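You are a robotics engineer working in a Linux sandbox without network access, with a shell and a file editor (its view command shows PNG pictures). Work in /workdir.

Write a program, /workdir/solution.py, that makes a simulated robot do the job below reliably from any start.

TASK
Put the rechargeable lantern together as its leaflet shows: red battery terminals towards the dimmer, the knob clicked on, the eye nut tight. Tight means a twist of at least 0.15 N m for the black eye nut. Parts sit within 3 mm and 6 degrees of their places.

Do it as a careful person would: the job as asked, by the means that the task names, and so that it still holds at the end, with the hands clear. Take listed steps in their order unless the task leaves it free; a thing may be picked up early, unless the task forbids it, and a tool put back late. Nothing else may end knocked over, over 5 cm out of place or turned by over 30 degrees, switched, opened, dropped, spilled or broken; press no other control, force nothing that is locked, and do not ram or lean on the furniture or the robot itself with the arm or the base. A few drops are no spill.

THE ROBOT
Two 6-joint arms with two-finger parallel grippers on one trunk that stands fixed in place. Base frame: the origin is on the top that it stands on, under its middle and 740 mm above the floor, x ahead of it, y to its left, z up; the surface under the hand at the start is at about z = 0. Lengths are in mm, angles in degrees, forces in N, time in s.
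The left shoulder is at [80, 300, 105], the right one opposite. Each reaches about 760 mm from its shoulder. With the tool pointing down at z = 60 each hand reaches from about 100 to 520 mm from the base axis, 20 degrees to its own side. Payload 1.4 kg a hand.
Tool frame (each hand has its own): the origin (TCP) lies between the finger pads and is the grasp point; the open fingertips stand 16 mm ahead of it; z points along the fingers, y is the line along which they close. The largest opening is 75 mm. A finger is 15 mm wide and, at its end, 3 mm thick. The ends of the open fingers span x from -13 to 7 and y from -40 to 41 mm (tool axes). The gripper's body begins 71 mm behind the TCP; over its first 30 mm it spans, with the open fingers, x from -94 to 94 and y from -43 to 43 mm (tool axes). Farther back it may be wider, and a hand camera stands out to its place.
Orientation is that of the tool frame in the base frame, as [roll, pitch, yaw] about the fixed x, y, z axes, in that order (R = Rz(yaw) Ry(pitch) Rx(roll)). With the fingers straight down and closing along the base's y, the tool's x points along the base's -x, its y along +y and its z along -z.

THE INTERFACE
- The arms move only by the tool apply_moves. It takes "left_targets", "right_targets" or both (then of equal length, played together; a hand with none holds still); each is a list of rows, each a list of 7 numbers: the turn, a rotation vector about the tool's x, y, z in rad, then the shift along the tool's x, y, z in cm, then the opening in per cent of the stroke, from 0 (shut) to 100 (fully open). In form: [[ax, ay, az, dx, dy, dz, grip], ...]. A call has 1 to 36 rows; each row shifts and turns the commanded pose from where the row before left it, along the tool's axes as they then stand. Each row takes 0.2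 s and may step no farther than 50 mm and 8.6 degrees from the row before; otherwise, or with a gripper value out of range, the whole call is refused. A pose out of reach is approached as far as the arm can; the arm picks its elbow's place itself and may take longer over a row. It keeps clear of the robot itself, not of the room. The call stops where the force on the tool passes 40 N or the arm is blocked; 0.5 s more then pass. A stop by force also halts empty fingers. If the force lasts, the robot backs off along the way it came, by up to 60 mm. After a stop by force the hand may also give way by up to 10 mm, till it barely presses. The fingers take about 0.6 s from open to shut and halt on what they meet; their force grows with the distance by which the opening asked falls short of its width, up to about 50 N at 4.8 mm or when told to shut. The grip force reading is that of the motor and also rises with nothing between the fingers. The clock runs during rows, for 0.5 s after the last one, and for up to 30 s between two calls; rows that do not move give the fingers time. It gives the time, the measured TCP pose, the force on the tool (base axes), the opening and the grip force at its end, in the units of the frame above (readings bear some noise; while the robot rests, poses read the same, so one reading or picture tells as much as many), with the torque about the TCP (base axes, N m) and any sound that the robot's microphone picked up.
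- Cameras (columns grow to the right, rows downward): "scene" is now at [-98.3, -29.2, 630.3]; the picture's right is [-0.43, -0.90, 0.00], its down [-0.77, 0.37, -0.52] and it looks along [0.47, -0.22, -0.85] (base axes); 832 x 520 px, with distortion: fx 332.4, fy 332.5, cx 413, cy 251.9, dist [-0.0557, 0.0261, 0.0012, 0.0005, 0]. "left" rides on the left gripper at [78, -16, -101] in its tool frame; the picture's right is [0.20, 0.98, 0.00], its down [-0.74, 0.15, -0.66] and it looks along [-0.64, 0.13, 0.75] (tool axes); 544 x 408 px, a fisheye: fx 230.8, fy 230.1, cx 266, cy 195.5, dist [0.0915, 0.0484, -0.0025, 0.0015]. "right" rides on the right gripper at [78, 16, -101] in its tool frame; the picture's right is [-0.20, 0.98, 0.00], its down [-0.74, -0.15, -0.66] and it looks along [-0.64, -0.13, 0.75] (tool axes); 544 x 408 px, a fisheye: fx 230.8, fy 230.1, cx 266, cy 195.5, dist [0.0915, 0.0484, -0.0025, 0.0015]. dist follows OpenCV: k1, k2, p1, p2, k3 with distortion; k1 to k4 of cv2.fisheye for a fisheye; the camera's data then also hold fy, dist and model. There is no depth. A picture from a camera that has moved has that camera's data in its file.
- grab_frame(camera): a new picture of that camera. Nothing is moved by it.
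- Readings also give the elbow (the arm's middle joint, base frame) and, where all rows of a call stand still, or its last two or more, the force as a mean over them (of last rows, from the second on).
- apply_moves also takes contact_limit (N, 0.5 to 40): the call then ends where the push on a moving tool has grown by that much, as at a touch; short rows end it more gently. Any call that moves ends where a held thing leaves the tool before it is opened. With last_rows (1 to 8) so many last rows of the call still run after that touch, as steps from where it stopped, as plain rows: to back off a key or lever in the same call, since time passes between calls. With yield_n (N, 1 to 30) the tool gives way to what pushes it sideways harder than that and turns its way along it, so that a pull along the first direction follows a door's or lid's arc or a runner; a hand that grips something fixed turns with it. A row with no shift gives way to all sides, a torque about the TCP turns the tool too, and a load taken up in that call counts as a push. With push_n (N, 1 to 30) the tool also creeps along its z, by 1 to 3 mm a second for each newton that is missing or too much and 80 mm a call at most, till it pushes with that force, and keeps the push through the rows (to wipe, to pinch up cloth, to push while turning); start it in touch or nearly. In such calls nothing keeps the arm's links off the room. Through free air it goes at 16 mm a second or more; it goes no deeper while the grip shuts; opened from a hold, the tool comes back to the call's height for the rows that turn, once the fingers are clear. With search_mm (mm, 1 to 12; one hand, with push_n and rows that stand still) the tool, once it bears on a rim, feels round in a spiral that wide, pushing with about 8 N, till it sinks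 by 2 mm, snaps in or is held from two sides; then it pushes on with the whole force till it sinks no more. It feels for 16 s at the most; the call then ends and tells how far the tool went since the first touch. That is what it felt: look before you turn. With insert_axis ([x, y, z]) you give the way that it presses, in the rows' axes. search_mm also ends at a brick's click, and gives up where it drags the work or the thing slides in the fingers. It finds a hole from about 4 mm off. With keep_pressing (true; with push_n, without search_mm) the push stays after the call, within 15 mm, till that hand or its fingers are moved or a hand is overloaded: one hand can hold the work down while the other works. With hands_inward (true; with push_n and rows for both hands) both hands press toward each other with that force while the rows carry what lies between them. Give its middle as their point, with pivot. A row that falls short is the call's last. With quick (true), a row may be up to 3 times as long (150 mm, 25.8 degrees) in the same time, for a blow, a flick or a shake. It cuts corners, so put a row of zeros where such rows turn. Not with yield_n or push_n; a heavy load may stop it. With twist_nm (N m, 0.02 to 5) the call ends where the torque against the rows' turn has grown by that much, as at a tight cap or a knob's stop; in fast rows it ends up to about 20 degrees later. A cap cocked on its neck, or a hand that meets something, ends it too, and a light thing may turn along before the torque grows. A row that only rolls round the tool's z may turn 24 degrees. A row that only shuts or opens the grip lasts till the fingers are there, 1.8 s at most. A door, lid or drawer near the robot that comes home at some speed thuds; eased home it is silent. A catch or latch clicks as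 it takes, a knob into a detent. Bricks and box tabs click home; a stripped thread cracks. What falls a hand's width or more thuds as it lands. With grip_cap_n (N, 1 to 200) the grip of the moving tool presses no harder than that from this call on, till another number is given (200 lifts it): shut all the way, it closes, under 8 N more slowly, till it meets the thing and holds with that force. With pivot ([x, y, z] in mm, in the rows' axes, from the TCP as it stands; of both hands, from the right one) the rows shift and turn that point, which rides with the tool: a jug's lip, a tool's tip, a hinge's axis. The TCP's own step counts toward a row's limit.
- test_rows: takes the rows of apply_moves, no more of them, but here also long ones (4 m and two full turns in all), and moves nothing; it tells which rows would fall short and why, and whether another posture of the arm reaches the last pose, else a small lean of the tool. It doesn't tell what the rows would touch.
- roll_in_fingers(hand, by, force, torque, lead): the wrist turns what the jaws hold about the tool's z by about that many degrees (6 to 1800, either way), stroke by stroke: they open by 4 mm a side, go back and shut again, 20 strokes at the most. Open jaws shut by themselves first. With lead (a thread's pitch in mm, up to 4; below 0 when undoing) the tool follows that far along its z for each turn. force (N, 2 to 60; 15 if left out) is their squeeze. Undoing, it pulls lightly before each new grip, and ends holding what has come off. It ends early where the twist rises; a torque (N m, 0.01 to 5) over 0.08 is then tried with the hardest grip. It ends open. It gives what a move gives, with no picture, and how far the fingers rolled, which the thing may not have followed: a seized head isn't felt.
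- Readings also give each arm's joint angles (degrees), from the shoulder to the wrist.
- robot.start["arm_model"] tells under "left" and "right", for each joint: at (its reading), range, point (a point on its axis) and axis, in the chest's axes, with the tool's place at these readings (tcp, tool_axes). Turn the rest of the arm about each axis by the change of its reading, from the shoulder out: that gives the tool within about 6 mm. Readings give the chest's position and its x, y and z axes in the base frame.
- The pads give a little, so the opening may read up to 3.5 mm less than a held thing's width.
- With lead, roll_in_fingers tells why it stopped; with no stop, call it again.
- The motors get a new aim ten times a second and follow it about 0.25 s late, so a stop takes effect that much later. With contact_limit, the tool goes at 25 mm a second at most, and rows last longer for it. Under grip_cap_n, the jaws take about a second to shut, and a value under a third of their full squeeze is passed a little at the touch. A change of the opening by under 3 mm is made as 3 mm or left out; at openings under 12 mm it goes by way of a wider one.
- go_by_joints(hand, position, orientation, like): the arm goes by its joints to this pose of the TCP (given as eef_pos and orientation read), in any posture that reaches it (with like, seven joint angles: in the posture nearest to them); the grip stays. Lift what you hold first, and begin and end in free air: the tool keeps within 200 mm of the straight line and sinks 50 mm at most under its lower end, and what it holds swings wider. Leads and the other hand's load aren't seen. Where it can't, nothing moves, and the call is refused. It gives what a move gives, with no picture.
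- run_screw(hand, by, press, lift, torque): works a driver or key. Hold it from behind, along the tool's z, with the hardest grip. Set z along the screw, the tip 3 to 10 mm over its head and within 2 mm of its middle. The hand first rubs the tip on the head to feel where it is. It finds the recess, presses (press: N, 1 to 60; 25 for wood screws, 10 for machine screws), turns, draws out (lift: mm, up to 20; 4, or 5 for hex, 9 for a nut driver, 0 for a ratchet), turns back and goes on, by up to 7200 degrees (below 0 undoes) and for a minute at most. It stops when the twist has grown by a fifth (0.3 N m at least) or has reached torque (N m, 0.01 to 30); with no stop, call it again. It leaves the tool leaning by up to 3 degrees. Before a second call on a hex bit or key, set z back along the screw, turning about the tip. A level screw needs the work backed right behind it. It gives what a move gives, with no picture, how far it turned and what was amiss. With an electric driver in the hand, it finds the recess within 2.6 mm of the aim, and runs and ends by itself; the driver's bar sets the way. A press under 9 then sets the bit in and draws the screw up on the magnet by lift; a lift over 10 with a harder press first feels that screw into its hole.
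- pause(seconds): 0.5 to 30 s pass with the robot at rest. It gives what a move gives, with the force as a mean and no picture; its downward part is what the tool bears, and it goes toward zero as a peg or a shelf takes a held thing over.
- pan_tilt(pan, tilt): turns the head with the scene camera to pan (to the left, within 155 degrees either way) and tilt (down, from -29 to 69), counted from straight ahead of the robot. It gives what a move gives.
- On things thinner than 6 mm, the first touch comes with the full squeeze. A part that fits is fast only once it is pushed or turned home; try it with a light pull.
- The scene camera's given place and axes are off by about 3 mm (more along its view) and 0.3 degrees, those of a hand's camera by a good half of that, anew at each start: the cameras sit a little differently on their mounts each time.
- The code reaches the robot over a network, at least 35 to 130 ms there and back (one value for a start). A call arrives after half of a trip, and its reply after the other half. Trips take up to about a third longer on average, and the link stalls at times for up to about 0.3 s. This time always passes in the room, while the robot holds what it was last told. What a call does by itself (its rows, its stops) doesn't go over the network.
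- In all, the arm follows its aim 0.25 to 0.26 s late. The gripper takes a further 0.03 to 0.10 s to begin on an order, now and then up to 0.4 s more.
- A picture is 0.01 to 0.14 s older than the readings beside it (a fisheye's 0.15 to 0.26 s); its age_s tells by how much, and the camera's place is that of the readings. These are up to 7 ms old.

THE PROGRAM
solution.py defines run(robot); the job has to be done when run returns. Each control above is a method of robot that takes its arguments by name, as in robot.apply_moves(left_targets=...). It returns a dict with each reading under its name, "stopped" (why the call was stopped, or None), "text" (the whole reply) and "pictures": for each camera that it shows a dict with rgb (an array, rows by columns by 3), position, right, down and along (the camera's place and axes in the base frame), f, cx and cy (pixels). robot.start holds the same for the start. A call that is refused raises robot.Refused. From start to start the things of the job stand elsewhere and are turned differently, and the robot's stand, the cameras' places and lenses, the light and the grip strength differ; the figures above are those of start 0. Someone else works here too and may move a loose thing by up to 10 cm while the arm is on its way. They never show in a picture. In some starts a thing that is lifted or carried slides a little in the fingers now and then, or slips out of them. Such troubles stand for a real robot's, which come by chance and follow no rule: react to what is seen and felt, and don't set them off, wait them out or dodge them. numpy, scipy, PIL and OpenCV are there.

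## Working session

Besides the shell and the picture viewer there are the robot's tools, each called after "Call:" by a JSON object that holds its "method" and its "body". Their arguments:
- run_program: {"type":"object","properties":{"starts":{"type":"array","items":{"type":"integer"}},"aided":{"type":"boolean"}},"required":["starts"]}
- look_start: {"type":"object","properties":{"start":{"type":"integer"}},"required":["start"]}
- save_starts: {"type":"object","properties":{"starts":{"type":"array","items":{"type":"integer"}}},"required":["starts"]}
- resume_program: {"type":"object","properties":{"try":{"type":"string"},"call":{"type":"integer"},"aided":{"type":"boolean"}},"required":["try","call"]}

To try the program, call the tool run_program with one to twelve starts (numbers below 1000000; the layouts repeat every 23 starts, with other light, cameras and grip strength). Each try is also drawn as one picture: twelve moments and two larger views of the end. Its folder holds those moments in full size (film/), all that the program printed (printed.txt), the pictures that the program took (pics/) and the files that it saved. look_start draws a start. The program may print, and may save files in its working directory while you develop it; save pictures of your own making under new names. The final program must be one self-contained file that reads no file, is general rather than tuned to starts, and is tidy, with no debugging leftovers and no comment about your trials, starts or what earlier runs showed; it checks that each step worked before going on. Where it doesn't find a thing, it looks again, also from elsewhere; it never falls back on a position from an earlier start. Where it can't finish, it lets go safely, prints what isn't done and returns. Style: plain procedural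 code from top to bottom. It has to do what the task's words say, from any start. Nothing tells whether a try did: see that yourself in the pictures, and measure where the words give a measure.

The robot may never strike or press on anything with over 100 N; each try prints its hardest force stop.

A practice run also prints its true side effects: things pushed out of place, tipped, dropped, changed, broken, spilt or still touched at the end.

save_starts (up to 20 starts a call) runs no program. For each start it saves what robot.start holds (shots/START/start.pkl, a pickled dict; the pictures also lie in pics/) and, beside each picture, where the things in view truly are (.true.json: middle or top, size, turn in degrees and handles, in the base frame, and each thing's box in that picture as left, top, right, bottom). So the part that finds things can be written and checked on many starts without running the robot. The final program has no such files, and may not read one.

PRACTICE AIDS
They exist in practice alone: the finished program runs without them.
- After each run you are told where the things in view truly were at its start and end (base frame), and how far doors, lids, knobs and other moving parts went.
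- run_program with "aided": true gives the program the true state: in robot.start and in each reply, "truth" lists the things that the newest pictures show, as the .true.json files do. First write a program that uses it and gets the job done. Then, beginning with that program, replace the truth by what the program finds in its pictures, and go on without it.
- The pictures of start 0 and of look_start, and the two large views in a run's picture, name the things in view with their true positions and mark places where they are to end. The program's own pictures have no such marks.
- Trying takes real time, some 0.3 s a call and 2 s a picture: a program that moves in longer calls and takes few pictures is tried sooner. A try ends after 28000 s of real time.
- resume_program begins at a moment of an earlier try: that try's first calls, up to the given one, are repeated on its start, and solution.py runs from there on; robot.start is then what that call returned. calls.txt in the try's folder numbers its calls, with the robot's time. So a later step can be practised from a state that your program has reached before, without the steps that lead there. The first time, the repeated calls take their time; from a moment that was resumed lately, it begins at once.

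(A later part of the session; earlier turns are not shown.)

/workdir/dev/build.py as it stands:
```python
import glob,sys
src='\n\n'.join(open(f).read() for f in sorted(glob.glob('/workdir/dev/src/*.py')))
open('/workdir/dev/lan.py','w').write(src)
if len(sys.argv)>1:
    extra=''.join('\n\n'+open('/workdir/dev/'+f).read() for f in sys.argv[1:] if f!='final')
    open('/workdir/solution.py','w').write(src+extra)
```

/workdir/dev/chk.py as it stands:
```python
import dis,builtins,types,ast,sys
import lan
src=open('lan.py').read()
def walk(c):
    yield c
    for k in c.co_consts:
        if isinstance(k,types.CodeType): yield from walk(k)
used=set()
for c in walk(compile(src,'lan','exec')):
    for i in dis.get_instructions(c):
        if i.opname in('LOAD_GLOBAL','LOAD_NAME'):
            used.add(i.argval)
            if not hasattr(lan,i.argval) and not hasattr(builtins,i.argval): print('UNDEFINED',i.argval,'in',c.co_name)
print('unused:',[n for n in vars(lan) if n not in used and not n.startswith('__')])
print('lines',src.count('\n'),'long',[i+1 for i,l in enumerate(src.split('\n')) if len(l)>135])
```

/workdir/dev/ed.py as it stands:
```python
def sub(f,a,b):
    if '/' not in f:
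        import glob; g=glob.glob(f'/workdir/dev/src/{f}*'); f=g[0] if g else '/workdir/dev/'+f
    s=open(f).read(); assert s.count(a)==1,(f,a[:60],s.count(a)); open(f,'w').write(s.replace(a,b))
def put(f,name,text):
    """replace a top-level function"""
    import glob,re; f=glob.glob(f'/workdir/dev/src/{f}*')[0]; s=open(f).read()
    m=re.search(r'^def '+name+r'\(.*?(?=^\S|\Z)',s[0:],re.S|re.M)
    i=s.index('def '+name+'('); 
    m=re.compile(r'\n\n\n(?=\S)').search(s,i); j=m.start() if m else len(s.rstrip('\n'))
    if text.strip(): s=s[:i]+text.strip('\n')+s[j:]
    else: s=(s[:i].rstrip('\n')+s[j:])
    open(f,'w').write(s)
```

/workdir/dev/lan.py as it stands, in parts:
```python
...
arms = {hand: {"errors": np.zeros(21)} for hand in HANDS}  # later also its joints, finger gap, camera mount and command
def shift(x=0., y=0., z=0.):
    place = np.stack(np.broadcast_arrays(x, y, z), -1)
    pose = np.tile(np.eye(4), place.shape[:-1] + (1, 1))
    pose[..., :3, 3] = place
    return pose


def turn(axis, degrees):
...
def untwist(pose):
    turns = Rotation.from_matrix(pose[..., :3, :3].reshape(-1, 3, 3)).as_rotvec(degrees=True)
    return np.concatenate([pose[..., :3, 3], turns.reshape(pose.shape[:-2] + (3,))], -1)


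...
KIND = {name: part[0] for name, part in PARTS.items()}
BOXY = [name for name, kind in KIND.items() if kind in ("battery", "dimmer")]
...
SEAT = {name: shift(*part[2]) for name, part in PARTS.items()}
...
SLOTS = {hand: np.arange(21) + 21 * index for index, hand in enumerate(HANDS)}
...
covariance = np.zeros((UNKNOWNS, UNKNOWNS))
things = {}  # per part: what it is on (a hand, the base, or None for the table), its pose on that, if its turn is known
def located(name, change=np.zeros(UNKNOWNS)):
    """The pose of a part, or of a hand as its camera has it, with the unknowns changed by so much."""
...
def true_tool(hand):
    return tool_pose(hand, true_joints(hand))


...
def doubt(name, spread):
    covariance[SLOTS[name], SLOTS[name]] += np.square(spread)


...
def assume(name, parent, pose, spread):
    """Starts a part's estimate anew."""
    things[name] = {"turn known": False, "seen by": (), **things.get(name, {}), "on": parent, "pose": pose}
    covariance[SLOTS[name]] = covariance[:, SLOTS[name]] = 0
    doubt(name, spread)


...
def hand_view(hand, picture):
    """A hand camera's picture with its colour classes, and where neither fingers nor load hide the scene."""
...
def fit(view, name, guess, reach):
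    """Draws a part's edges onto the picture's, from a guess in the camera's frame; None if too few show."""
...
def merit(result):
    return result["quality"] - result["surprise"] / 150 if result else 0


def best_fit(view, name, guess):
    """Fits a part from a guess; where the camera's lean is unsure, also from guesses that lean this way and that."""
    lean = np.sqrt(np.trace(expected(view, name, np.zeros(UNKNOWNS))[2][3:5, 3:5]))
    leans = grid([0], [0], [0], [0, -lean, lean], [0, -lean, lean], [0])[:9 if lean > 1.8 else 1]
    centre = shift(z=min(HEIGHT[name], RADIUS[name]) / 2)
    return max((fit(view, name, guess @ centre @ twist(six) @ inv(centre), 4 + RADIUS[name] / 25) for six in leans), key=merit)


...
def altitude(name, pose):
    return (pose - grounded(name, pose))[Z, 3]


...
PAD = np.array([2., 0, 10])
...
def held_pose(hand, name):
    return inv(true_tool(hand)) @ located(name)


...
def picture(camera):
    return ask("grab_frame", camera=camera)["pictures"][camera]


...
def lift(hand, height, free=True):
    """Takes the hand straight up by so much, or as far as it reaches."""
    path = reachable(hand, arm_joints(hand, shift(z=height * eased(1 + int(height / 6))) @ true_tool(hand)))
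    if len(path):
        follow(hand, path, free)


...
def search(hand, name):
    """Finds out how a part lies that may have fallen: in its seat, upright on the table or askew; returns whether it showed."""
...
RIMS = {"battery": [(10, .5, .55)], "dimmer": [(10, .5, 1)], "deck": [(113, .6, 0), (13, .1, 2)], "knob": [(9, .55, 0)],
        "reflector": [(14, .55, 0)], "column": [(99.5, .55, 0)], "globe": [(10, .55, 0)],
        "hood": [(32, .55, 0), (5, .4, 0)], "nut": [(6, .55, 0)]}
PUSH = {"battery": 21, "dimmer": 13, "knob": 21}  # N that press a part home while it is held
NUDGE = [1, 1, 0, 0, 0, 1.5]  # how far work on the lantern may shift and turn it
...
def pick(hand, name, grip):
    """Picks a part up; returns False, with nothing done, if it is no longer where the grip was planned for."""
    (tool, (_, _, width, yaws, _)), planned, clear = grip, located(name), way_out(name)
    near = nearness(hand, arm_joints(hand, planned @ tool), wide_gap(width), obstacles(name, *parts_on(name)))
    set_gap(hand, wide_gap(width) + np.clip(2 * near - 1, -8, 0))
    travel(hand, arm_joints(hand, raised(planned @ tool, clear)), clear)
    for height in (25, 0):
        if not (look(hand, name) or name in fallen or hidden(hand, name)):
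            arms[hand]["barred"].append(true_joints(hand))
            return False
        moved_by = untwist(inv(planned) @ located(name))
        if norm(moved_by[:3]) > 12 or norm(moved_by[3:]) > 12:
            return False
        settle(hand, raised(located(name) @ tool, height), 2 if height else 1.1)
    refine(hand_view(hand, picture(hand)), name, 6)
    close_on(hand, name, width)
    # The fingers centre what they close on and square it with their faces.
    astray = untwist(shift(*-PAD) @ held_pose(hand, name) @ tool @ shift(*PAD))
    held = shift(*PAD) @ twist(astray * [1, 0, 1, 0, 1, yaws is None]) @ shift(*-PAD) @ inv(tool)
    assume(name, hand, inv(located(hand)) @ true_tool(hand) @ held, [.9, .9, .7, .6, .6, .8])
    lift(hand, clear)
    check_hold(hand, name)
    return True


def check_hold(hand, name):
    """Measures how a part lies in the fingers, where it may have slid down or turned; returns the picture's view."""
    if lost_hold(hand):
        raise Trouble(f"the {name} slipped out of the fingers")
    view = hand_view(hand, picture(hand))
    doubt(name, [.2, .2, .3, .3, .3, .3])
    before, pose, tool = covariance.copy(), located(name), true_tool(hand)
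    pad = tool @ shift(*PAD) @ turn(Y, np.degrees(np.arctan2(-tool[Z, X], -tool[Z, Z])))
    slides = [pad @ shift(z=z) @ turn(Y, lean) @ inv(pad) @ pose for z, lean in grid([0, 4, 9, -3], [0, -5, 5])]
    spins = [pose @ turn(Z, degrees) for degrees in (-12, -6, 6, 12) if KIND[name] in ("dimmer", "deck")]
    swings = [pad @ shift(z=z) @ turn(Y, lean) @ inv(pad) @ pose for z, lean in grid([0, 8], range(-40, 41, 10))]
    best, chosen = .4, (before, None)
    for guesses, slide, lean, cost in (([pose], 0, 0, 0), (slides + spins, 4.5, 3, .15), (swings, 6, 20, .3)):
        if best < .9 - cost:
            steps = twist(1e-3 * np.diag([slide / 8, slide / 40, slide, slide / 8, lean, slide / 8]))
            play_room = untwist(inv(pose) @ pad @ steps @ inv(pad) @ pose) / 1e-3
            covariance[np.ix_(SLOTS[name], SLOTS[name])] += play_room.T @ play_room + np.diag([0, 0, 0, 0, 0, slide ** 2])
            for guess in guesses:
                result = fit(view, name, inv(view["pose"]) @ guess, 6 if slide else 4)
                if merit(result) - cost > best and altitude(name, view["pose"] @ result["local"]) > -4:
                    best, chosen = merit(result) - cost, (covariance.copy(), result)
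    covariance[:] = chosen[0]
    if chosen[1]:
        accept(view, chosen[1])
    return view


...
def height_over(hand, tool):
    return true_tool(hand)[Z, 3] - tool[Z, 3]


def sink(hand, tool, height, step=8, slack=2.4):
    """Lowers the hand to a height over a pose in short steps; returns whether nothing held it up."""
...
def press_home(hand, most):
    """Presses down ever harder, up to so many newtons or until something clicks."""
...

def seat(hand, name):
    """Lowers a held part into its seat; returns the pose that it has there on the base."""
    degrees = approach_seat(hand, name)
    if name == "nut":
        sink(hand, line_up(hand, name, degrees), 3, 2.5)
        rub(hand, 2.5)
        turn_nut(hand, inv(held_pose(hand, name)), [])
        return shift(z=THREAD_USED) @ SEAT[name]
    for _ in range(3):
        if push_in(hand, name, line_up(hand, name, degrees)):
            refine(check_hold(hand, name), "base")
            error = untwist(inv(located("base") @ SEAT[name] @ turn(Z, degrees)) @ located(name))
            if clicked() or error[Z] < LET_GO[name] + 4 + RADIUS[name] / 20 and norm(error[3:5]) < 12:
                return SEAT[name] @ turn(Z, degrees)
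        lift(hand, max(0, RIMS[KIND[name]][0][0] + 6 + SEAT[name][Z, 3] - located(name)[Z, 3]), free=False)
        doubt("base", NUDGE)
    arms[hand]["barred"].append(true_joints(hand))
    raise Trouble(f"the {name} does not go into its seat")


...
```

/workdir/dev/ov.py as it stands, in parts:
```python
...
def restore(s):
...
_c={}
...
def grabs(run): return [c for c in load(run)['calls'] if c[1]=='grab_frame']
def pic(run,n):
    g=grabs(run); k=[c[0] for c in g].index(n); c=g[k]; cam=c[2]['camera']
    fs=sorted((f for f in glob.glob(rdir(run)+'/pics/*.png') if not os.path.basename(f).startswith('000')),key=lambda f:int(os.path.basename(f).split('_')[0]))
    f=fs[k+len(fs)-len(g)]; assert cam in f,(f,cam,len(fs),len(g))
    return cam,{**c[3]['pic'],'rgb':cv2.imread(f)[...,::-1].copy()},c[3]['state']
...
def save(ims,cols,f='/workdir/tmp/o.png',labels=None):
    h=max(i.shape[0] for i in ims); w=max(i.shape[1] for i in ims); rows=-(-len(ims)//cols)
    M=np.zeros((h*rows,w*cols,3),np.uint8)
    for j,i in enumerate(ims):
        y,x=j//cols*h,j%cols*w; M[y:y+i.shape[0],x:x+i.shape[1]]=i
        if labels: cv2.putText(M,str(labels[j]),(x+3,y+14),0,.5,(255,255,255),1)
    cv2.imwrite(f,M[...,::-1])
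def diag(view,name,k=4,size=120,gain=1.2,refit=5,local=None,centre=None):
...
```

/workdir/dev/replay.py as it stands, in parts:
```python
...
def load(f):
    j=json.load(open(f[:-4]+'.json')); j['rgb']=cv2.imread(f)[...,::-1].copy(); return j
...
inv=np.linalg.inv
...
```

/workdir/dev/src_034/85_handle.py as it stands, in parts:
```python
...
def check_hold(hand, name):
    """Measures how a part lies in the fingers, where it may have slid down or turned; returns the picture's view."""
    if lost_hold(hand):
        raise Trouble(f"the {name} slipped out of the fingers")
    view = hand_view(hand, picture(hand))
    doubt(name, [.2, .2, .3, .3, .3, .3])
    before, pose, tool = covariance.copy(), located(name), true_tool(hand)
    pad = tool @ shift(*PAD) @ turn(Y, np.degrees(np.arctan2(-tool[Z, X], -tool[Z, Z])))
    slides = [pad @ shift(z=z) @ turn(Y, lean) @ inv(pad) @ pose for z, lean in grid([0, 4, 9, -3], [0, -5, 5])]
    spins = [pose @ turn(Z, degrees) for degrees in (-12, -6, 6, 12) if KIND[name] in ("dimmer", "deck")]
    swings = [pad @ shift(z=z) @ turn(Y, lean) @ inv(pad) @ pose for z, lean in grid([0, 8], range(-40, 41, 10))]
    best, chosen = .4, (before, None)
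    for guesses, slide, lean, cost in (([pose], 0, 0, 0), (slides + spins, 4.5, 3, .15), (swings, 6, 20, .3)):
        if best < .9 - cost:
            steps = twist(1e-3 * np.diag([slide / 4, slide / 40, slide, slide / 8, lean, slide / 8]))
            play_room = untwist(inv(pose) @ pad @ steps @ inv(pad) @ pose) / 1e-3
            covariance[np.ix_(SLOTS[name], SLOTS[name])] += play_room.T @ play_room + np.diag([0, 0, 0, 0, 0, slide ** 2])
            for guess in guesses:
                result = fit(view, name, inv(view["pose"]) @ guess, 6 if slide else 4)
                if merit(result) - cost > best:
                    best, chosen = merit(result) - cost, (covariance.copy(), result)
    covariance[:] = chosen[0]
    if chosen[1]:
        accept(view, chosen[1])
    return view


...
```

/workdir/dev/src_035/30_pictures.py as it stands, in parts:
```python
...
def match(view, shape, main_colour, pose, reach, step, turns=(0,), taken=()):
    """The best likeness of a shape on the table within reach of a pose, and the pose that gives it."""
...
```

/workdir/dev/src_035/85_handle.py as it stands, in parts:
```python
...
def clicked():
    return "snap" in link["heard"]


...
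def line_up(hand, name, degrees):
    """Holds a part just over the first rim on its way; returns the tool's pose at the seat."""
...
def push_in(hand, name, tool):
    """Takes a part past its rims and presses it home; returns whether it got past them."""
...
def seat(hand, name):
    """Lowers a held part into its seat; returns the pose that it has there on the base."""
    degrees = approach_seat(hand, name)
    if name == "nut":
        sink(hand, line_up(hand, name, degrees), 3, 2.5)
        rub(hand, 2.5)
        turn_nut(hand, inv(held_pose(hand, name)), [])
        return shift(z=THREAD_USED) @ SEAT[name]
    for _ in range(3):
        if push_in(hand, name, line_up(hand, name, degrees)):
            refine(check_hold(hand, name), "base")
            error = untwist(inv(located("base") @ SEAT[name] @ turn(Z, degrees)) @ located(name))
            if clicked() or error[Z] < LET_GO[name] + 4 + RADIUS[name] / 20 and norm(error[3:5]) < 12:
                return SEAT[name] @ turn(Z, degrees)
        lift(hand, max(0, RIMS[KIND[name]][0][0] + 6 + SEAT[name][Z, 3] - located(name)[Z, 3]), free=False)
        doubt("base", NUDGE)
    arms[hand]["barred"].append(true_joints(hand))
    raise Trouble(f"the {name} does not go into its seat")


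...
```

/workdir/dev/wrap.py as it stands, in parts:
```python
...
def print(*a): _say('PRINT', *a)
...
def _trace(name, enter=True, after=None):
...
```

```bash
cd /workdir/dev; cat ch.py | head -50; sed -n 60,75p ov.py; python3 replay.py 036_start284 037_start284 130 >/dev/null; cat > t1.py <<'E'
from ov import *
d=pickle.load(gzip.open('/workdir/tmp/rp/dev.pkl.gz'))
c=[c for c in d['calls'] if c[1]=='grab_frame' and '123_' in c[3]['file']][0]
p={**c[3]['pic'],'rgb':cv2.imread(c[3]['file'])[...,::-1].copy()}
restore(c[3]['state']); v=hand_view('right',p); n='first battery'
r=fit(v,n,inv(v['pose'])@located(n),4); print(r['quality'],r['surprise'],r['change'][SLOTS[n]])
ims=[diag(v,n,k=6,size=130,refit=4)]
L.picture=lambda h:p
check_hold('right',n); v=hand_view('right',p)
ims.append(diag(v,n,k=6,size=130,refit=0)); save(ims,2)
E
python3 t1.py
```

```text
from ov import *
import re
np.set_printoptions(precision=1,suppress=True,linewidth=170)
part=int(sys.argv[1])
dirs=[d for r in sys.argv[2:] for d in sorted(glob.glob(f'/workdir/runs/{int(r):03d}_*'))][part::2]
acc=L.accept; last={}
def accept(v,r): last['r']=r; acc(v,r)
L.accept=accept
for d in dirs:
    stage=''
    for l in open(d+'/log.txt'):
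        m=re.match(r'\[ *(\d+)\] *(pick|approach_seat|line_up|push_in|put_down)\(',l)
        if m: stage=m[2]
        m=re.search(r'\[ *(\d+)\] *check_hold\((\w+),([\w ]+)\) -> \w+ (NOFIT|q\S+ s\S+ d\[([^\]]*)\])',l)
        if not m: continue
        v=np.array([float(x) for x in m[5].split()]) if m[5] else np.zeros(6)
        if m[5] and norm(v[:3])<1.8 and norm(v[3:])<4: continue
        cam,p,s=pic(d,int(m[1])); restore(s); L.picture=lambda c:p; last.clear()
        L.check_hold(m[2],m[3]); r=last.get('r')
        w=r['change'][SLOTS[m[3]]] if r else np.zeros(6)
        print(d[-12:].replace('_start','_'),m[1],stage,m[3].split()[-1],m[4][:9],v,'>',f"q{r['quality']:.2f} s{r['surprise']:.0f}" if r else 'NOFIT',w,'DIFF'*bool(norm((v-w)[:3])>1.2 or norm((v-w)[3:])>3),flush=True)
    import ov; ov._c.clear()
    pts,out,sides,rim=outline(view,shape_of(name),local,neighbours(view,name))
    if len(pts):
        uv=pixels(view,moved(local,pts)); off,sure=find_edges(view,uv,out,sides,2)
        for p,o,f,s,sd in zip(uv,out,off,sure,sides.T):
            plain=COLOUR[sd[0]]!=COLOUR[sd[1]]
            col=(0,0,255) if s<(.25 if plain else .08) else (255,0,255) if abs(f)>1 else (0,255,0) if plain else (0,255,255)
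            a=(p+.5)*k; b=(p+o*f*(s>.05)+.5)*k
            cv2.line(im,tuple(np.int32(a).tolist()),tuple(np.int32(b).tolist()),col,1); cv2.circle(im,tuple(np.int32(a).tolist()),1,col,-1)
    c=np.array([[0,0,HEIGHT[name]/2]]) if centre is None else np.array([centre])
    u,v=pixels(view,moved(local,c))[0]*k
    im=cv2.getRectSubPix(im,(size*k,size*k),(float(int(u)),float(int(v))))
    cv2.putText(im,f"{name} q{r['quality']:.2f} s{r['surprise']:.0f}" if r else name,(60,14),0,.5,(255,255,0),1)
    return im
if __name__=='__main__':
    # ov.py run centre|- size k n...
    run,centre,size,k=sys.argv[1],sys.argv[2].replace('_',' '),int(sys.argv[3]),int(sys.argv[4]); ns=[int(x) for x in sys.argv[5:]]
0.5748031496062992 7.351745834202295 [-0.06  0.04 -0.23 -0.07  0.56 -0.14]
```

View /workdir/tmp/o.png

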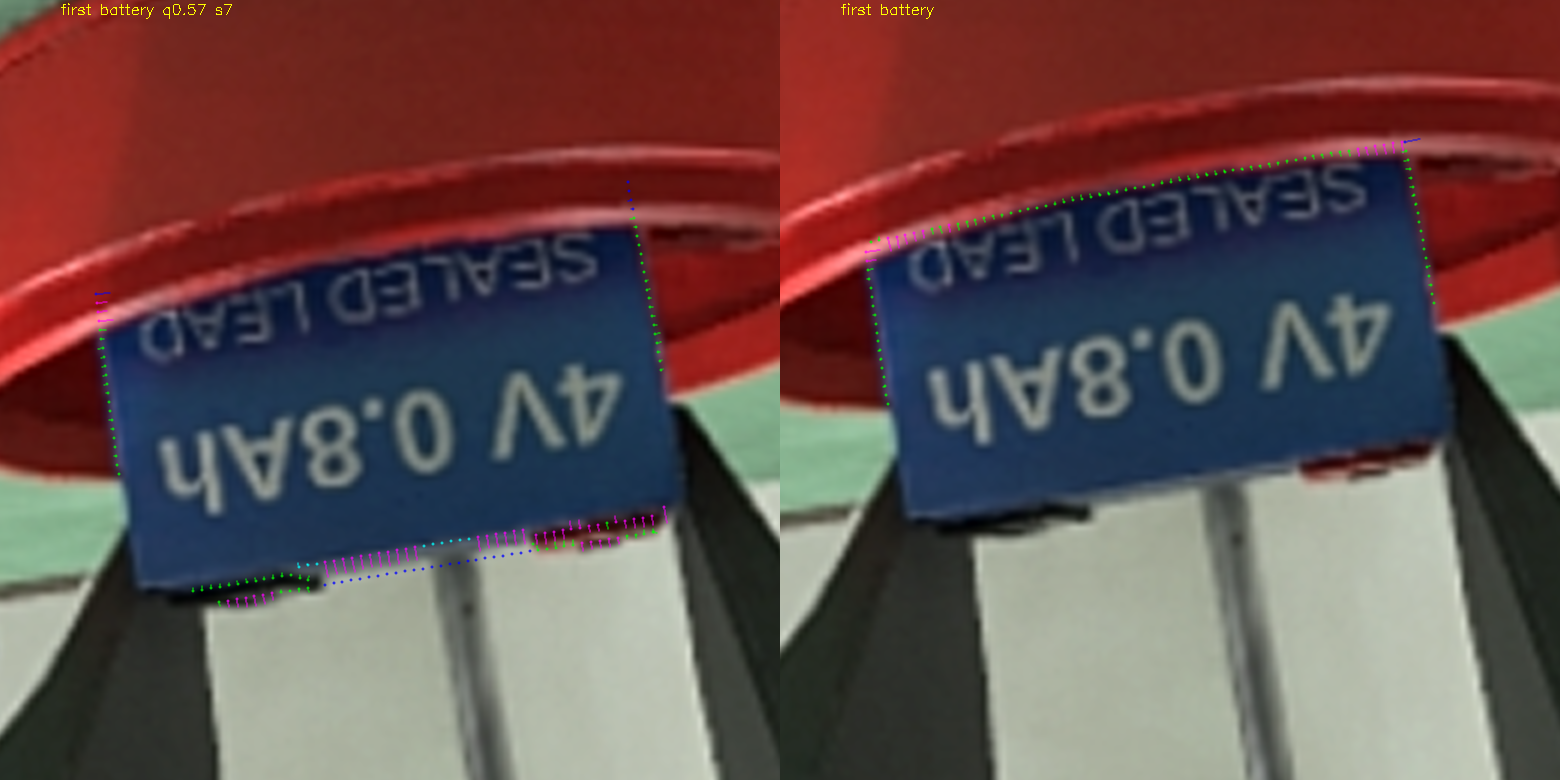

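```bash
cd /workdir/dev; cat > t2.py <<'E'
import re,glob,numpy as np
for d in sorted(glob.glob('/workdir/runs/03[1-5]_*')+glob.glob('/workdir/runs/027_*')):
    stage=''; pushed=False
    for l in open(d+'/log.txt'):
        m=re.match(r'\[ *(\d+)\] *(pick|approach_seat|line_up|push_in|put_down)\(',l)
        if m: stage=m[2]; pushed=(pushed or stage=='push_in') and stage!='pick'
        m=re.search(r'\[ *(\d+)\] *check_hold\((\w+),([\w ]+)\) -> \w+ (q\S+ s\S+) d\[([^\]]*)\].*mid \[([^\]]*)\] yaw \S+ tilt (\S+)(?: TRUE \[([^\]]*)\])?',l)
        if not m: continue
        v=np.array([float(x) for x in m[5].split()])
        if v[2]>1.5:
            mid=[float(x) for x in m[6].split()]; t=[float(x) for x in m[8].split(',')] if m[8] else [0,0,np.nan]
            print(d[-12:].replace('_start','_'),m[1],stage,'PUSHED'*pushed,m[3].split()[-1],m[4],v.round(1),'tilt',m[7].strip(),'dz to truth %.1f'%(mid[2]-t[2]))
E
python3 t2.py; grep -n "def outline" -A32 src/30_pictures.py; grep -n "def back_off" -A14 src/*.py | cut -d- -f3- | cut -c1-150
```

```text
027_146 109 line_up  battery q0.92 s1 [ 1.2  0.1  3.4  0.1 -1.5 -0. ] tilt 1.6 dz to truth 4.3
027_148 177 line_up  battery q0.85 s1 [-1.1  0.   3.  -0.2  1.4 -2.5] tilt 1.9 dz to truth 4.3
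031_162 426 line_up  reflector q0.66 s6 [-1.2  0.3  1.6  0.2 -2.7  0.8] tilt 2.8 dz to truth 3.6
031_165 114 line_up  battery q0.83 s2 [ 0.4 -0.   3.1  0.2 -1.1  2.4] tilt 1.2 dz to truth 5.1
031_181 261 push_in PUSHED dimmer q0.78 s2 [ 0.  -1.4  1.9 -3.2 -0.  -2. ] tilt 3.4 dz to truth 1.8
032_198 67 push_in PUSHED battery q0.69 s1 [ 0.1  1.8  3.6  0.6 -0.2  0.6] tilt 0.2 dz to truth 4.2
032_203 345 line_up PUSHED battery q0.81 s1 [ 0.3 -0.1  2.8 -0.1 -0.5  0.4] tilt 0.4 dz to truth 3.5
033_209 180 line_up  dimmer q0.69 s2 [ 0.  -2.6  1.9 -4.2 -0.1  0.4] tilt 4.3 dz to truth 1.7
034_238 213 push_in PUSHED dimmer q0.76 s3 [ 0.1  2.6  1.6  5.3 -0.2  0.1] tilt 4.8 dz to truth 2.2
034_239 253 pick  dimmer q0.80 s2 [-0.3 -0.2  2.6 -1.4  0.8 -0.4] tilt 1.2 dz to truth 3.9
034_240 111 put_down PUSHED battery q0.86 s7 [-0.5  7.9  9.9 31.6  0.7 -2.8] tilt 58.6 dz to truth -3.5
034_241 160 push_in PUSHED dimmer q0.80 s3 [-0.1 -2.2  1.8 -4.6  0.2 -0.1] tilt 4.9 dz to truth 2.6
034_247 261 line_up  battery q0.86 s2 [-1.1 -0.1  4.4 -0.3  1.3  0.1] tilt 1.3 dz to truth 6.2
034_250 296 push_in PUSHED dimmer q0.77 s3 [ 0.1 -2.   1.7 -4.5 -0.1 -2.6] tilt 4.6 dz to truth 1.7
035_253 295 push_in PUSHED dimmer q0.75 s8 [-0.3 -3.9  2.2 -8.   0.4 -1.3] tilt 7.4 dz to truth 0.2
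035_257 113 line_up  battery q0.84 s5 [ 0.1 -0.1  4.7  0.7 -0.4  4.8] tilt 0.9 dz to truth 5.8
035_275 256 push_in PUSHED dimmer q0.77 s3 [ 0.1 -2.   1.6 -4.5 -0.   1. ] tilt 4.8 dz to truth 2.0
162:def outline(view, shape, local, others):
163-    """Points along the edges of a shape that should show, with the paints on their two sides."""
164-    faces, paint = posed(local, shape)
165-    facing = -(normals(faces) * faces[:, 0]).sum(1) / (norm(normals(faces), axis=1) * norm(faces[:, 0], axis=1) + 1e-9)
166-    # Seen at a flat angle, a battery's side mirrors the table.
167-    plain = (COLOUR[paint] != "blank") & (facing > .17 * (paint == PAINT["dark blue"]))
168-    face, side, beyond = shape[2].T
169-    keep = plain[face] & ((facing[beyond] <= 0) | (paint[face] < paint[beyond]))
170-    face, side = face[keep], side[keep]
171-    a, b = faces[face, side], faces[face, (side + 1) % 4]
172-    lengths = norm(pixels(view, a) - pixels(view, b), axis=1).clip(1e-6, 300)
173-    ends = np.r_[0, np.cumsum(lengths)]
174-    along = np.arange(.5, ends[-1], max(1.5, ends[-1] / 900))
175-    edge = np.searchsorted(ends, along) - 1
176-    share = (along - ends[edge]) / lengths[edge]
177-    share = share / (share + (1 - share) * (norm(b, axis=1) / norm(a, axis=1))[edge])
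178-    points = a[edge] + (b - a)[edge] * share[:, None]
179-    uv, far = pixels(view, points), norm(points, axis=1)
180-    tangent = pixels(view, points + (b - a)[edge] * 1e-3) - uv
181-    outward = tangent[:, ::-1] * [-1, 1] / (norm(tangent, axis=1, keepdims=True) + 1e-12)
182-    all_faces, all_paint = join((faces, paint), *others)
183-    hit, depth = cast(all_faces, rays(view, np.concatenate([uv + off * outward for off in (-.15, .15, -1.2, 1.2)])))
184-    hit, depth = hit.reshape(4, -1), depth.reshape(4, -1)
185-    sides = np.append(all_paint, PAINT["table"])[hit]
186-    keep = (abs(depth[0] - far) < 12) & (depth[:2].max(0) > far - 2) & (sides[0] == paint[face[edge]]) & (sides[0] != sides[1])
187-    broad = np.where(COLOUR[sides[0]] == COLOUR[sides[1]], sides[2:] == sides[:2], COLOUR[sides[2:]] == COLOUR[sides[:2]])
188-    keep &= broad.all(0) & (sides[1] != PAINT["finger"])
189-    keep &= (uv > 5).all(1) & (uv < np.array(view["rgb"].shape[1::-1]) - 6).all(1) & (points[:, Z] > .3 * far)
190-    rim = (hit[1] < 0) | (hit[1] >= len(faces))
191-    return moved(inv(local), points[keep]), outward[keep], sides[:2, keep], rim[keep]
192-
193-
194-def find_edges(view, uv, outward, sides, reach):
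src/85_handle.py:338:def back_off(hand):
    """Lifts the hand until it and its load are clear of all things, or as clear as they get."""
    load = [load_balls(name, held_pose(hand, name)) for name in parts_on(hand)]
    path = reachable(hand, arm_joints(hand, shift(z=np.arange(0, 165, 5.)) @ true_tool(hand)))
    if len(path):
        space = np.minimum(*clearance(hand, path, arms[hand]["gap"], obstacles(), *load))
        with contextlib.suppress(Trouble):
            lift(hand, 5 * space.clip(max=20).argmax())
```

```bash
cd /workdir/dev; cp -r src src_036; cat > e.py <<'E'
from ed import *
sub('85','''    assume(name, hand, inv(located(hand)) @ true_tool(hand) @ held, [.9, .9, .7, .6, .6, .8])
''','''    assume(name, hand, inv(located(hand)) @ true_tool(hand) @ held, [.9, .9, .7, .6, .6, .8])
    arms[hand]["pinched"] = inv(held) @ shift(*PAD)
''')
sub('85','''                if merit(result) - cost > best and altitude(name, view["pose"] @ result["local"]) > -4:
                    best, chosen = merit(result) - cost, (covariance.copy(), result)
''','''                if merit(result) - cost > best:
                    found = view["pose"] @ result["local"]
                    risen = slide and (found @ arms[hand]["pinched"] - pad)[Z, 3] > 1.5
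                    if not risen and altitude(name, found) > -4:
                        best, chosen = merit(result) - cost, (covariance.copy(), result)
''')
sub('85','''def seat(hand, name):
''','''def base_hangs(hand, name, rise):
    """Whether the base has come up with a held part that was lifted by so much, which then sticks in its seat."""
    view, base, before = hand_view(hand, picture(hand)), located("base"), covariance.copy()
    doubt("base", [3, 3, rise, 4, 4, 3])
    result = max((best_fit(view, "base", inv(view["pose"]) @ shift(z=z) @ base) for z in (0, rise / 2, rise)), key=merit)
    covariance[:] = before
    return merit(result) > .6 and ((view["pose"] @ result["local"] - base) @ SEAT[name])[Z, 3] > max(3, rise / 2)


def seat(hand, name):
''')
sub('85','''        lift(hand, max(0, RIMS[KIND[name]][0][0] + 6 + SEAT[name][Z, 3] - located(name)[Z, 3]), free=False)
        doubt("base", NUDGE)
''','''        lowest_pose = true_tool(hand)
        lift(hand, max(0, RIMS[KIND[name]][0][0] + 6 + SEAT[name][Z, 3] - located(name)[Z, 3]), free=False)
        doubt("base", NUDGE)
    if KIND[name] in PUSH and base_hangs(hand, name, height_over(hand, lowest_pose)):
        sink(hand, lowest_pose, 0, 4)
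        press_home(hand, PUSH[KIND[name]])
        return SEAT[name] @ turn(Z, degrees)
''')
E
python3 e.py && python3 build.py && python3 chk.py
cat > t3.py <<'E'
from ov import *
d=pickle.load(gzip.open('/workdir/tmp/rp/dev.pkl.gz'))
c=[c for c in d['calls'] if c[1]=='grab_frame' and '123_' in c[3]['file']][0]
for n in (123,187,250):
    f=f'/workdir/runs/036_start284/pics/{n}_right'; p=json.load(open(f+'.json')); p['rgb']=cv2.imread(f+'.png')[...,::-1].copy()
    restore(d['end']); L.picture=lambda h:p; bf=L.best_fit
    def spy(v,nm,g):
        r=bf(v,nm,g); print('  ',round(merit(r),2),untwist(inv(located('base'))@v['pose']@r['local']),((v['pose']@r['local']-located('base'))@SEAT['first battery'])[2,3].round(1)); return r
    L.best_fit=spy; t=time.time(); print(n,L.base_hangs('right','first battery',9.6),time.time()-t); L.best_fit=bf
E
python3 t3.py; python3 replay.py 036_start284 037_start284 130; grep -A4 "PIC 123" /workdir/tmp/rp/log.txt | sed 's/  */ /g' | cut -c1-200
```

```text
unused: ['run']
lines 2542 long []
   0.89 [-0.16  2.8   2.71  0.69  0.15 -0.3 ] 2.7
   0.89 [-0.14  2.8   2.72  0.69  0.15 -0.31] 2.7
   0.89 [-0.11  2.8   2.72  0.69  0.15 -0.38] 2.7
123 False 1.8050363063812256
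   0.92 [ 3.02 -0.99  7.09  1.68 -3.26  1.34] 8.7
   0.93 [ 3.18 -0.96  7.14  1.74 -3.23 -0.52] 8.7
   0.92 [ 3.06 -1.02  7.1   1.65 -3.26  1.73] 8.7
187 True 1.7719461917877197
   0.96 [ 2.13 -1.82  6.41  0.23 -3.03  0.82] 7.8
   0.95 [ 2.1  -1.83  6.36  0.18 -3.08  1.1 ] 7.8
   0.95 [ 2.08 -1.82  6.35  0.19 -3.08  1.08] 7.8
250 True 1.8544209003448486
EXC RuntimeError('end')
placed 0 cpu 26 real 16
[ 101] PIC 123_right.png moved [-0.7 0.1 -0.2]
[ 102] check_hold(right,first battery) -> right q0.52 s5 d[ 0.07 -0.02 -0.56 -0.3 0.32 -0.13] held [24.63 0.14 28.58] mid [ 46.5 -576.17 37.61] yaw 121 tilt 0.4
[ 102] refine(right,base) -> True q0.89 s9 <62.1,-597.0,0.0,120>
[ 104] settle(right,<43.5,-571.1,55.9,120>,0.8,[24, 0, 28]) -> None err [ 0.02 0.05 -0.03] [-0.01 -0. 0. ]
[ 104] -> <43.5,-571.1,41.9,120> 
```

```bash
cd /workdir/dev; grep -n "^BOXY" src/*; cat > e.py <<'E'
from ed import *
put('85','base_hangs','''def base_hangs(hand, name):
    """Lifts a part on its way out of the base; returns whether the base comes along, as the part sticks in its seat."""
    lift(hand, 12, free=False)
    view, base, before = hand_view(hand, picture(hand)), located("base"), covariance.copy()
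    doubt("base", [3, 3, 20, 5, 5, 3])
    result = max((best_fit(view, "base", inv(view["pose"]) @ shift(z=z) @ base) for z in range(0, 25, 6)), key=merit)
    covariance[:] = before
    return merit(result) > .6 and ((view["pose"] @ result["local"] - base) @ SEAT[name])[Z, 3] > 9
''')
sub('85','''    if KIND[name] in PUSH and base_hangs(hand, name, height_over(hand, lowest_pose)):
        sink(hand, lowest_pose, 0, 4)
''','''    if name in BOXY and base_hangs(hand, name):
        sink(hand, deepest, 0, 4, 5)
''')
sub('85','lowest_pose = true_tool(hand)','deepest = true_tool(hand)')
sub('85','if push_in(hand, name, line_up(hand, name, degrees)):','if push_in(hand, name, line_up(hand, name, degrees)) or clicked():')
E
python3 e.py && python3 build.py && python3 chk.py; grep -n "def base_hangs" -A38 src/85_handle.py | cut -d- -f2- | tail -22
cat > t4.py <<'E'
from ov import *
import re,ov
part=int(sys.argv[1]); L.lift=lambda *a,**k:None; bf=L.best_fit; rs=[]
def spy(v,nm,g):
    r=bf(v,nm,g)
    if r: rs.append((round(merit(r),2),float(((v['pose']@r['local']-located('base'))@SEAT[name])[2,3].round(1))))
    return r
L.best_fit=spy
for d in sorted(glob.glob('/workdir/runs/03[45]_*'))[part::2]:
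    stage=''; out=[]
    for l in open(d+'/log.txt'):
        m=re.match(r'\[ *(\d+)\] *(pick|approach_seat|line_up|push_in|put_down)\(',l)
        if m: stage=m[2]
        m=re.search(r'\[ *(\d+)\] *check_hold\((\w+),([\w ]+)\) ->',l)
        if m and stage=='line_up' and m[3] in BOXY:
            name=m[3]; cam,p,s=pic(d,int(m[1])); restore(s); L.picture=lambda c:p; rs.clear()
            out.append((bool(L.base_hangs(cam,name)),*max(rs,default=(0,0))))
    print(d[-3:],out,flush=True); ov._c.clear()
E
nproc; (python3 t4.py 0 > /tmp/a0 & python3 t4.py 1 > /tmp/a1; wait); cat /tmp/a0 /tmp/a1
```

```text
src/20_shapes.py:170:BOXY = [name for name, kind in KIND.items() if kind in ("battery", "dimmer")]
unused: ['run']
lines 2543 long []
        return shift(z=THREAD_USED) @ SEAT[name]
    for _ in range(3):
        if push_in(hand, name, line_up(hand, name, degrees)) or clicked():
            refine(check_hold(hand, name), "base")
            error = untwist(inv(located("base") @ SEAT[name] @ turn(Z, degrees)) @ located(name))
            if clicked() or error[Z] < LET_GO[name] + 4 + RADIUS[name] / 20 and norm(error[3:5]) < 12:
                return SEAT[name] @ turn(Z, degrees)
        deepest = true_tool(hand)
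        lift(hand, max(0, RIMS[KIND[name]][0][0] + 6 + SEAT[name][Z, 3] - located(name)[Z, 3]), free=False)
        doubt("base", NUDGE)
    if name in BOXY and base_hangs(hand, name):
        sink(hand, deepest, 0, 4, 5)
        press_home(hand, PUSH[KIND[name]])
        return SEAT[name] @ turn(Z, degrees)
    arms[hand]["barred"].append(true_joints(hand))
    raise Trouble(f"the {name} does not go into its seat")


def press_knob():
    """Presses on the knob's top with the shut fingertips."""
    poses, _, rating = grips_of("knob")
    knob = shift(z=HEIGHT["knob"] - GRIPS["knob"][0][0]) @ located("knob")
2
236 [(False, np.float64(0.86), -0.9), (False, np.float64(0.85), -0.7), (False, np.float64(0.94), -0.5)]
238 [(False, np.float64(0.95), 0.9), (False, np.float64(0.81), 0.7), (False, np.float64(0.94), 2.4)]
240 [(False, np.float64(0.9), -0.2), (False, np.float64(0.85), 0.4), (False, np.float64(0.96), 0.5), (False, np.float64(0.72), 1.7), (False, np.float64(0.78), 0.5)]
243 [(False, np.float64(0.89), 0.2), (False, np.float64(0.81), 1.5), (False, np.float64(0.94), 0.9)]
247 [(False, np.float64(0.9), 0.4), (False, np.float64(0.84), 1.5), (False, np.float64(0.94), 0.7)]
250 [(False, np.float64(0.92), 1.1), (False, np.float64(0.96), -0.0), (False, np.float64(0.95), 0.5)]
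253 [(False, np.float64(0.87), 1.2), (False, np.float64(0.81), 1.1), (False, np.float64(0.92), 0.8), (False, np.float64(0.94), 0.7)]
255 [(False, np.float64(0.95), 1.3), (False, np.float64(0.81), -0.4), (False, np.float64(0.86), 0.3)]
257 [(False, np.float64(0.94), 1.5), (False, np.float64(0.96), 2.1), (False, np.float64(0.96), 2.5), (False, np.float64(0.9), 0.7), (False, np.float64(0.9), 0.6)]
263 [(False, np.float64(0.79), -0.5), (False, np.float64(0.93), 1.6), (False, np.float64(0.85), -0.9)]
268 [(False, np.float64(0.84), 1.3), (False, np.float64(0.86), 0.7), (False, np.float64(0.89), 0.3)]
271 [(False, np.float64(0.88), 0.2), (False, np.float64(0.9), 0.9), (False, np.float64(0.88), 1.3)]
237 [(False, np.float64(0.91), 0.1), (False, np.float64(0.86), 2.8), (False, np.float64(0.96), 0.3)]
239 [(False, np.float64(0.93), 0.7), (False, np.float64(0.84), 0.2), (False, np.float64(0.95), 0.6)]
241 [(False, np.float64(0.9), 1.0), (False, np.float64(0.78), 0.9), (False, np.float64(0.94), 0.9)]
244 [(False, np.float64(0.86), 0.5), (False, np.float64(0.82), 0.5), (False, np.float64(0.89), -0.2)]
249 [(False, np.float64(0.86), 3.7), (False, np.float64(0.88), 0.5), (False, np.float64(0.78), 0.2), (False, np.float64(0.75), -0.1), (False, np.float64(0.84), 0.2), (False, np.float64(0.81), 0.8)]
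251 [(False, np.float64(0.94), 0.3), (False, np.float64(0.93), 1.8), (False, np.float64(0.84), -0.4)]
254 [(False, np.float64(0.89), 0.8), (False, np.float64(0.87), 1.9), (False, np.float64(0.95), 0.9)]
256 [(False, np.float64(0.92), 0.1), (False, np.float64(0.81), 0.2), (False, np.float64(0.93), 0.4)]
258 [(False, np.float64(0.91), 0.8), (False, np.float64(0.94), -0.3), (False, np.float64(0.86), -0.0), (False, np.float64(0.89), -1.4)]
265 [(False, np.float64(0.86), 2.4), (False, np.float64(0.84), -0.0), (False, np.float64(0.92), 0.0)]
269 [(False, np.float64(0.86), 1.4), (False, np.float64(0.95), 0.9), (False, np.float64(0.86), 0.1)]
275 [(False, np.float64(0.93), 0.8), (False, np.float64(0.83), -0.3), (False, np.float64(0.84), 1.3)]
```

```bash
cd /workdir/dev; python3 - <<'E'
s=open('ch.py').read()
s=s.replace("""        v=np.array([float(x) for x in m[5]""","""        if stage=='pick':
            restore([c for c in grabs(d) if c[0]==int(m[1])][0][3]['state']); pin=inv(held_pose(m[2],m[3]))@shift(*PAD)
        v=np.array([float(x) for x in m[5]""").replace("last.clear()\n","last.clear(); arms[m[2]]['pinched']=pin\n")
open('ch.py','w').write(s)
E
(python3 ch.py 0 33 34 35 > /tmp/a0 & python3 ch.py 1 33 34 35 > /tmp/a1; wait); cat /tmp/a0 /tmp/a1 | wc -l; cat /tmp/a0 /tmp/a1 | grep DIFF | sed 's/  */ /g'
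cat > force_rise.py <<'E'
_D['max'] = 620
_ch0 = check_hold
def line_up(hand, name, degrees, _lu=line_up):
    global check_hold
    if name == 'first battery':
        if not _D.get('faked'):
            _D['faked'] = True; _lu(hand, name, degrees); things[name]['pose'] = things[name]['pose'] @ shift(z=7)
        check_hold = lambda h, n: hand_view(h, picture(h))
    return _lu(hand, name, degrees)
_trace('base_hangs')
def persist(step, *a, _p=persist):
    global check_hold
    _p(step, *a); check_hold = _ch0
    if a == ('second battery',): raise RuntimeError('enough')
E
python3 build.py wrap.py force_rise.py
```

```text
69
033_207 221 push_in dimmer q0.76 s4 [-0.1 0.4 0.5 -4.7 0.6 -2.3] > q0.67 s16 [-0. -0.3 0.7 -2.2 0.4 -0.5] DIFF
033_209 180 line_up dimmer q0.69 s2 [ 0.1 -2.6 1.9 -4.2 -0.1 0.3] > q0.49 s1 [ 0.2 0. 0. -0.1 -0.2 -0.2] DIFF
033_209 201 push_in dimmer q0.88 s3 [-0.2 -4.1 -2.1 -3.9 0.1 0.1] > q0.73 s7 [ 0.5 3.5 -0.6 -1.3 0.1 1.1] DIFF
033_211 252 push_in dimmer q0.77 s3 [ 0.1 -1.2 0.7 3.9 0.1 -1.5] > q0.66 s18 [ 0.1 -0. 0.8 1.1 -0. -0.1] DIFF
033_218 306 approach_seat reflector q0.89 s4 [-7.1 -2.5 1. 0.1 -1.2 -0.1] > q0.71 s1 [-0.7 0.1 0.2 0.2 -0.5 -0.3] DIFF
033_222 224 push_in dimmer q0.82 s8 [ 0.5 3.6 0.7 -3.2 -0.1 2.1] > q0.80 s2 [ 0.3 -2.1 1.8 -3.9 -0.3 1.5] DIFF
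034_238 213 push_in dimmer q0.76 s3 [ 0.1 2.6 1.6 5.3 -0.1 0.1] > q0.70 s1 [ 0. 0.4 -2.6 0.5 0.1 -1.2] DIFF
034_240 96 push_in battery q0.76 s5 [ 0.2 -17.2 -6.9 -41.5 -1. 3.7] > NOFIT [0. 0. 0. 0. 0. 0.] DIFF
034_240 111 put_down battery q0.86 s7 [-0.5 7.9 9.9 31.6 0.7 -2.8] > q0.84 s7 [-0.4 8.7 10.2 35.9 0.4 -2.7] DIFF
034_240 365 pick dimmer q0.86 s25 [ 3.8 0.6 -2.7 -0.5 -0.5 18.7] > q0.84 s23 [ 3.3 0.4 -0.5 -0.6 -1.2 17.5] DIFF
034_243 228 push_in dimmer q0.77 s3 [-0. 2.2 1.1 4.7 0. -2.1] > q0.78 s6 [ 0. -2.5 -0.6 -5.7 0. -6.4] DIFF
034_247 261 line_up battery q0.86 s2 [-1.1 -0.1 4.4 -0.3 1.3 0.1] > q0.63 s8 [ 0. -0.1 -0.3 -0.2 -1.2 -0.2] DIFF
034_250 296 push_in dimmer q0.77 s3 [ 0.1 -2. 1.7 -4.5 -0.1 -2.6] > q0.71 s20 [ 0.1 -0.1 1. -1.1 0. -0. ] DIFF
035_257 113 line_up battery q0.84 s5 [ 0.1 -0.1 4.7 0.7 -0.4 4.8] > q0.79 s1 [ 0.2 0.2 -2.2 0.4 -0.2 1.6] DIFF
033_208 522 approach_seat globe q0.70 s9 [ -2.8 -0.1 -10.2 0. 1.6 2.4] > q0.81 s9 [ -0.5 -0. -13.3 0. 0.1 1.7] DIFF
033_210 444 line_up dimmer q0.78 s6 [ 0.2 1.2 1. -5.3 0.1 0.4] > q0.56 s2 [-0. -0. 0.4 0.1 -0.1 -0.1] DIFF
033_212 512 line_up globe q0.77 s2 [-2. -0.3 -3.2 -0. -0. 2.5] > q0.75 s1 [-1. -0.2 -4.3 -0.1 0.4 1.2] DIFF
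033_219 224 push_in dimmer q0.76 s7 [-0.1 -6.9 -1. 3.1 0.1 -0.3] > q0.62 s17 [-0.2 -0.1 0.9 1. -0.1 0.1] DIFF
033_223 521 approach_seat column q0.84 s18 [-1.9 1. -8. 0.8 -2.1 -4.2] > q0.87 s15 [-0.6 1.1 -9.1 0.7 -1.5 -4.7] DIFF
033_229 229 line_up dimmer q0.79 s8 [ 0.4 0.3 1.5 -6. -0.1 -3. ] > q0.57 s0 [ 0. -0. -0. -0.1 0. 0. ] DIFF
034_239 253 pick dimmer q0.80 s2 [-0.3 -0.2 2.6 -1.4 0.8 -0.5] > q0.51 s3 [-0.3 0.4 0.9 0.1 0.6 -0.2] DIFF
034_241 160 push_in dimmer q0.80 s3 [-0.1 -2.2 1.8 -4.6 0.1 -0.1] > q0.77 s25 [ 0.1 -0.2 1.2 -1.2 0. 0. ] DIFF
034_241 262 approach_seat knob q0.70 s7 [ 0.1 0. -0.9 -6. 0.1 0.1] > q0.50 s1 [ 0.1 0.2 0.2 -0. -0. 0. ] DIFF
034_249 297 pick dimmer q0.79 s2 [-1. -1.6 -3. -0.1 0.1 -0.7] > q0.65 s5 [ 0.7 -0.3 -0.1 -0.4 -1. -0.1] DIFF
035_275 256 push_in dimmer q0.77 s3 [ 0.1 -2. 1.6 -4.5 -0. 1. ] > q0.75 s1 [ 0.1 -0.4 -2.2 -0.5 -0.2 1.1] DIFF
```

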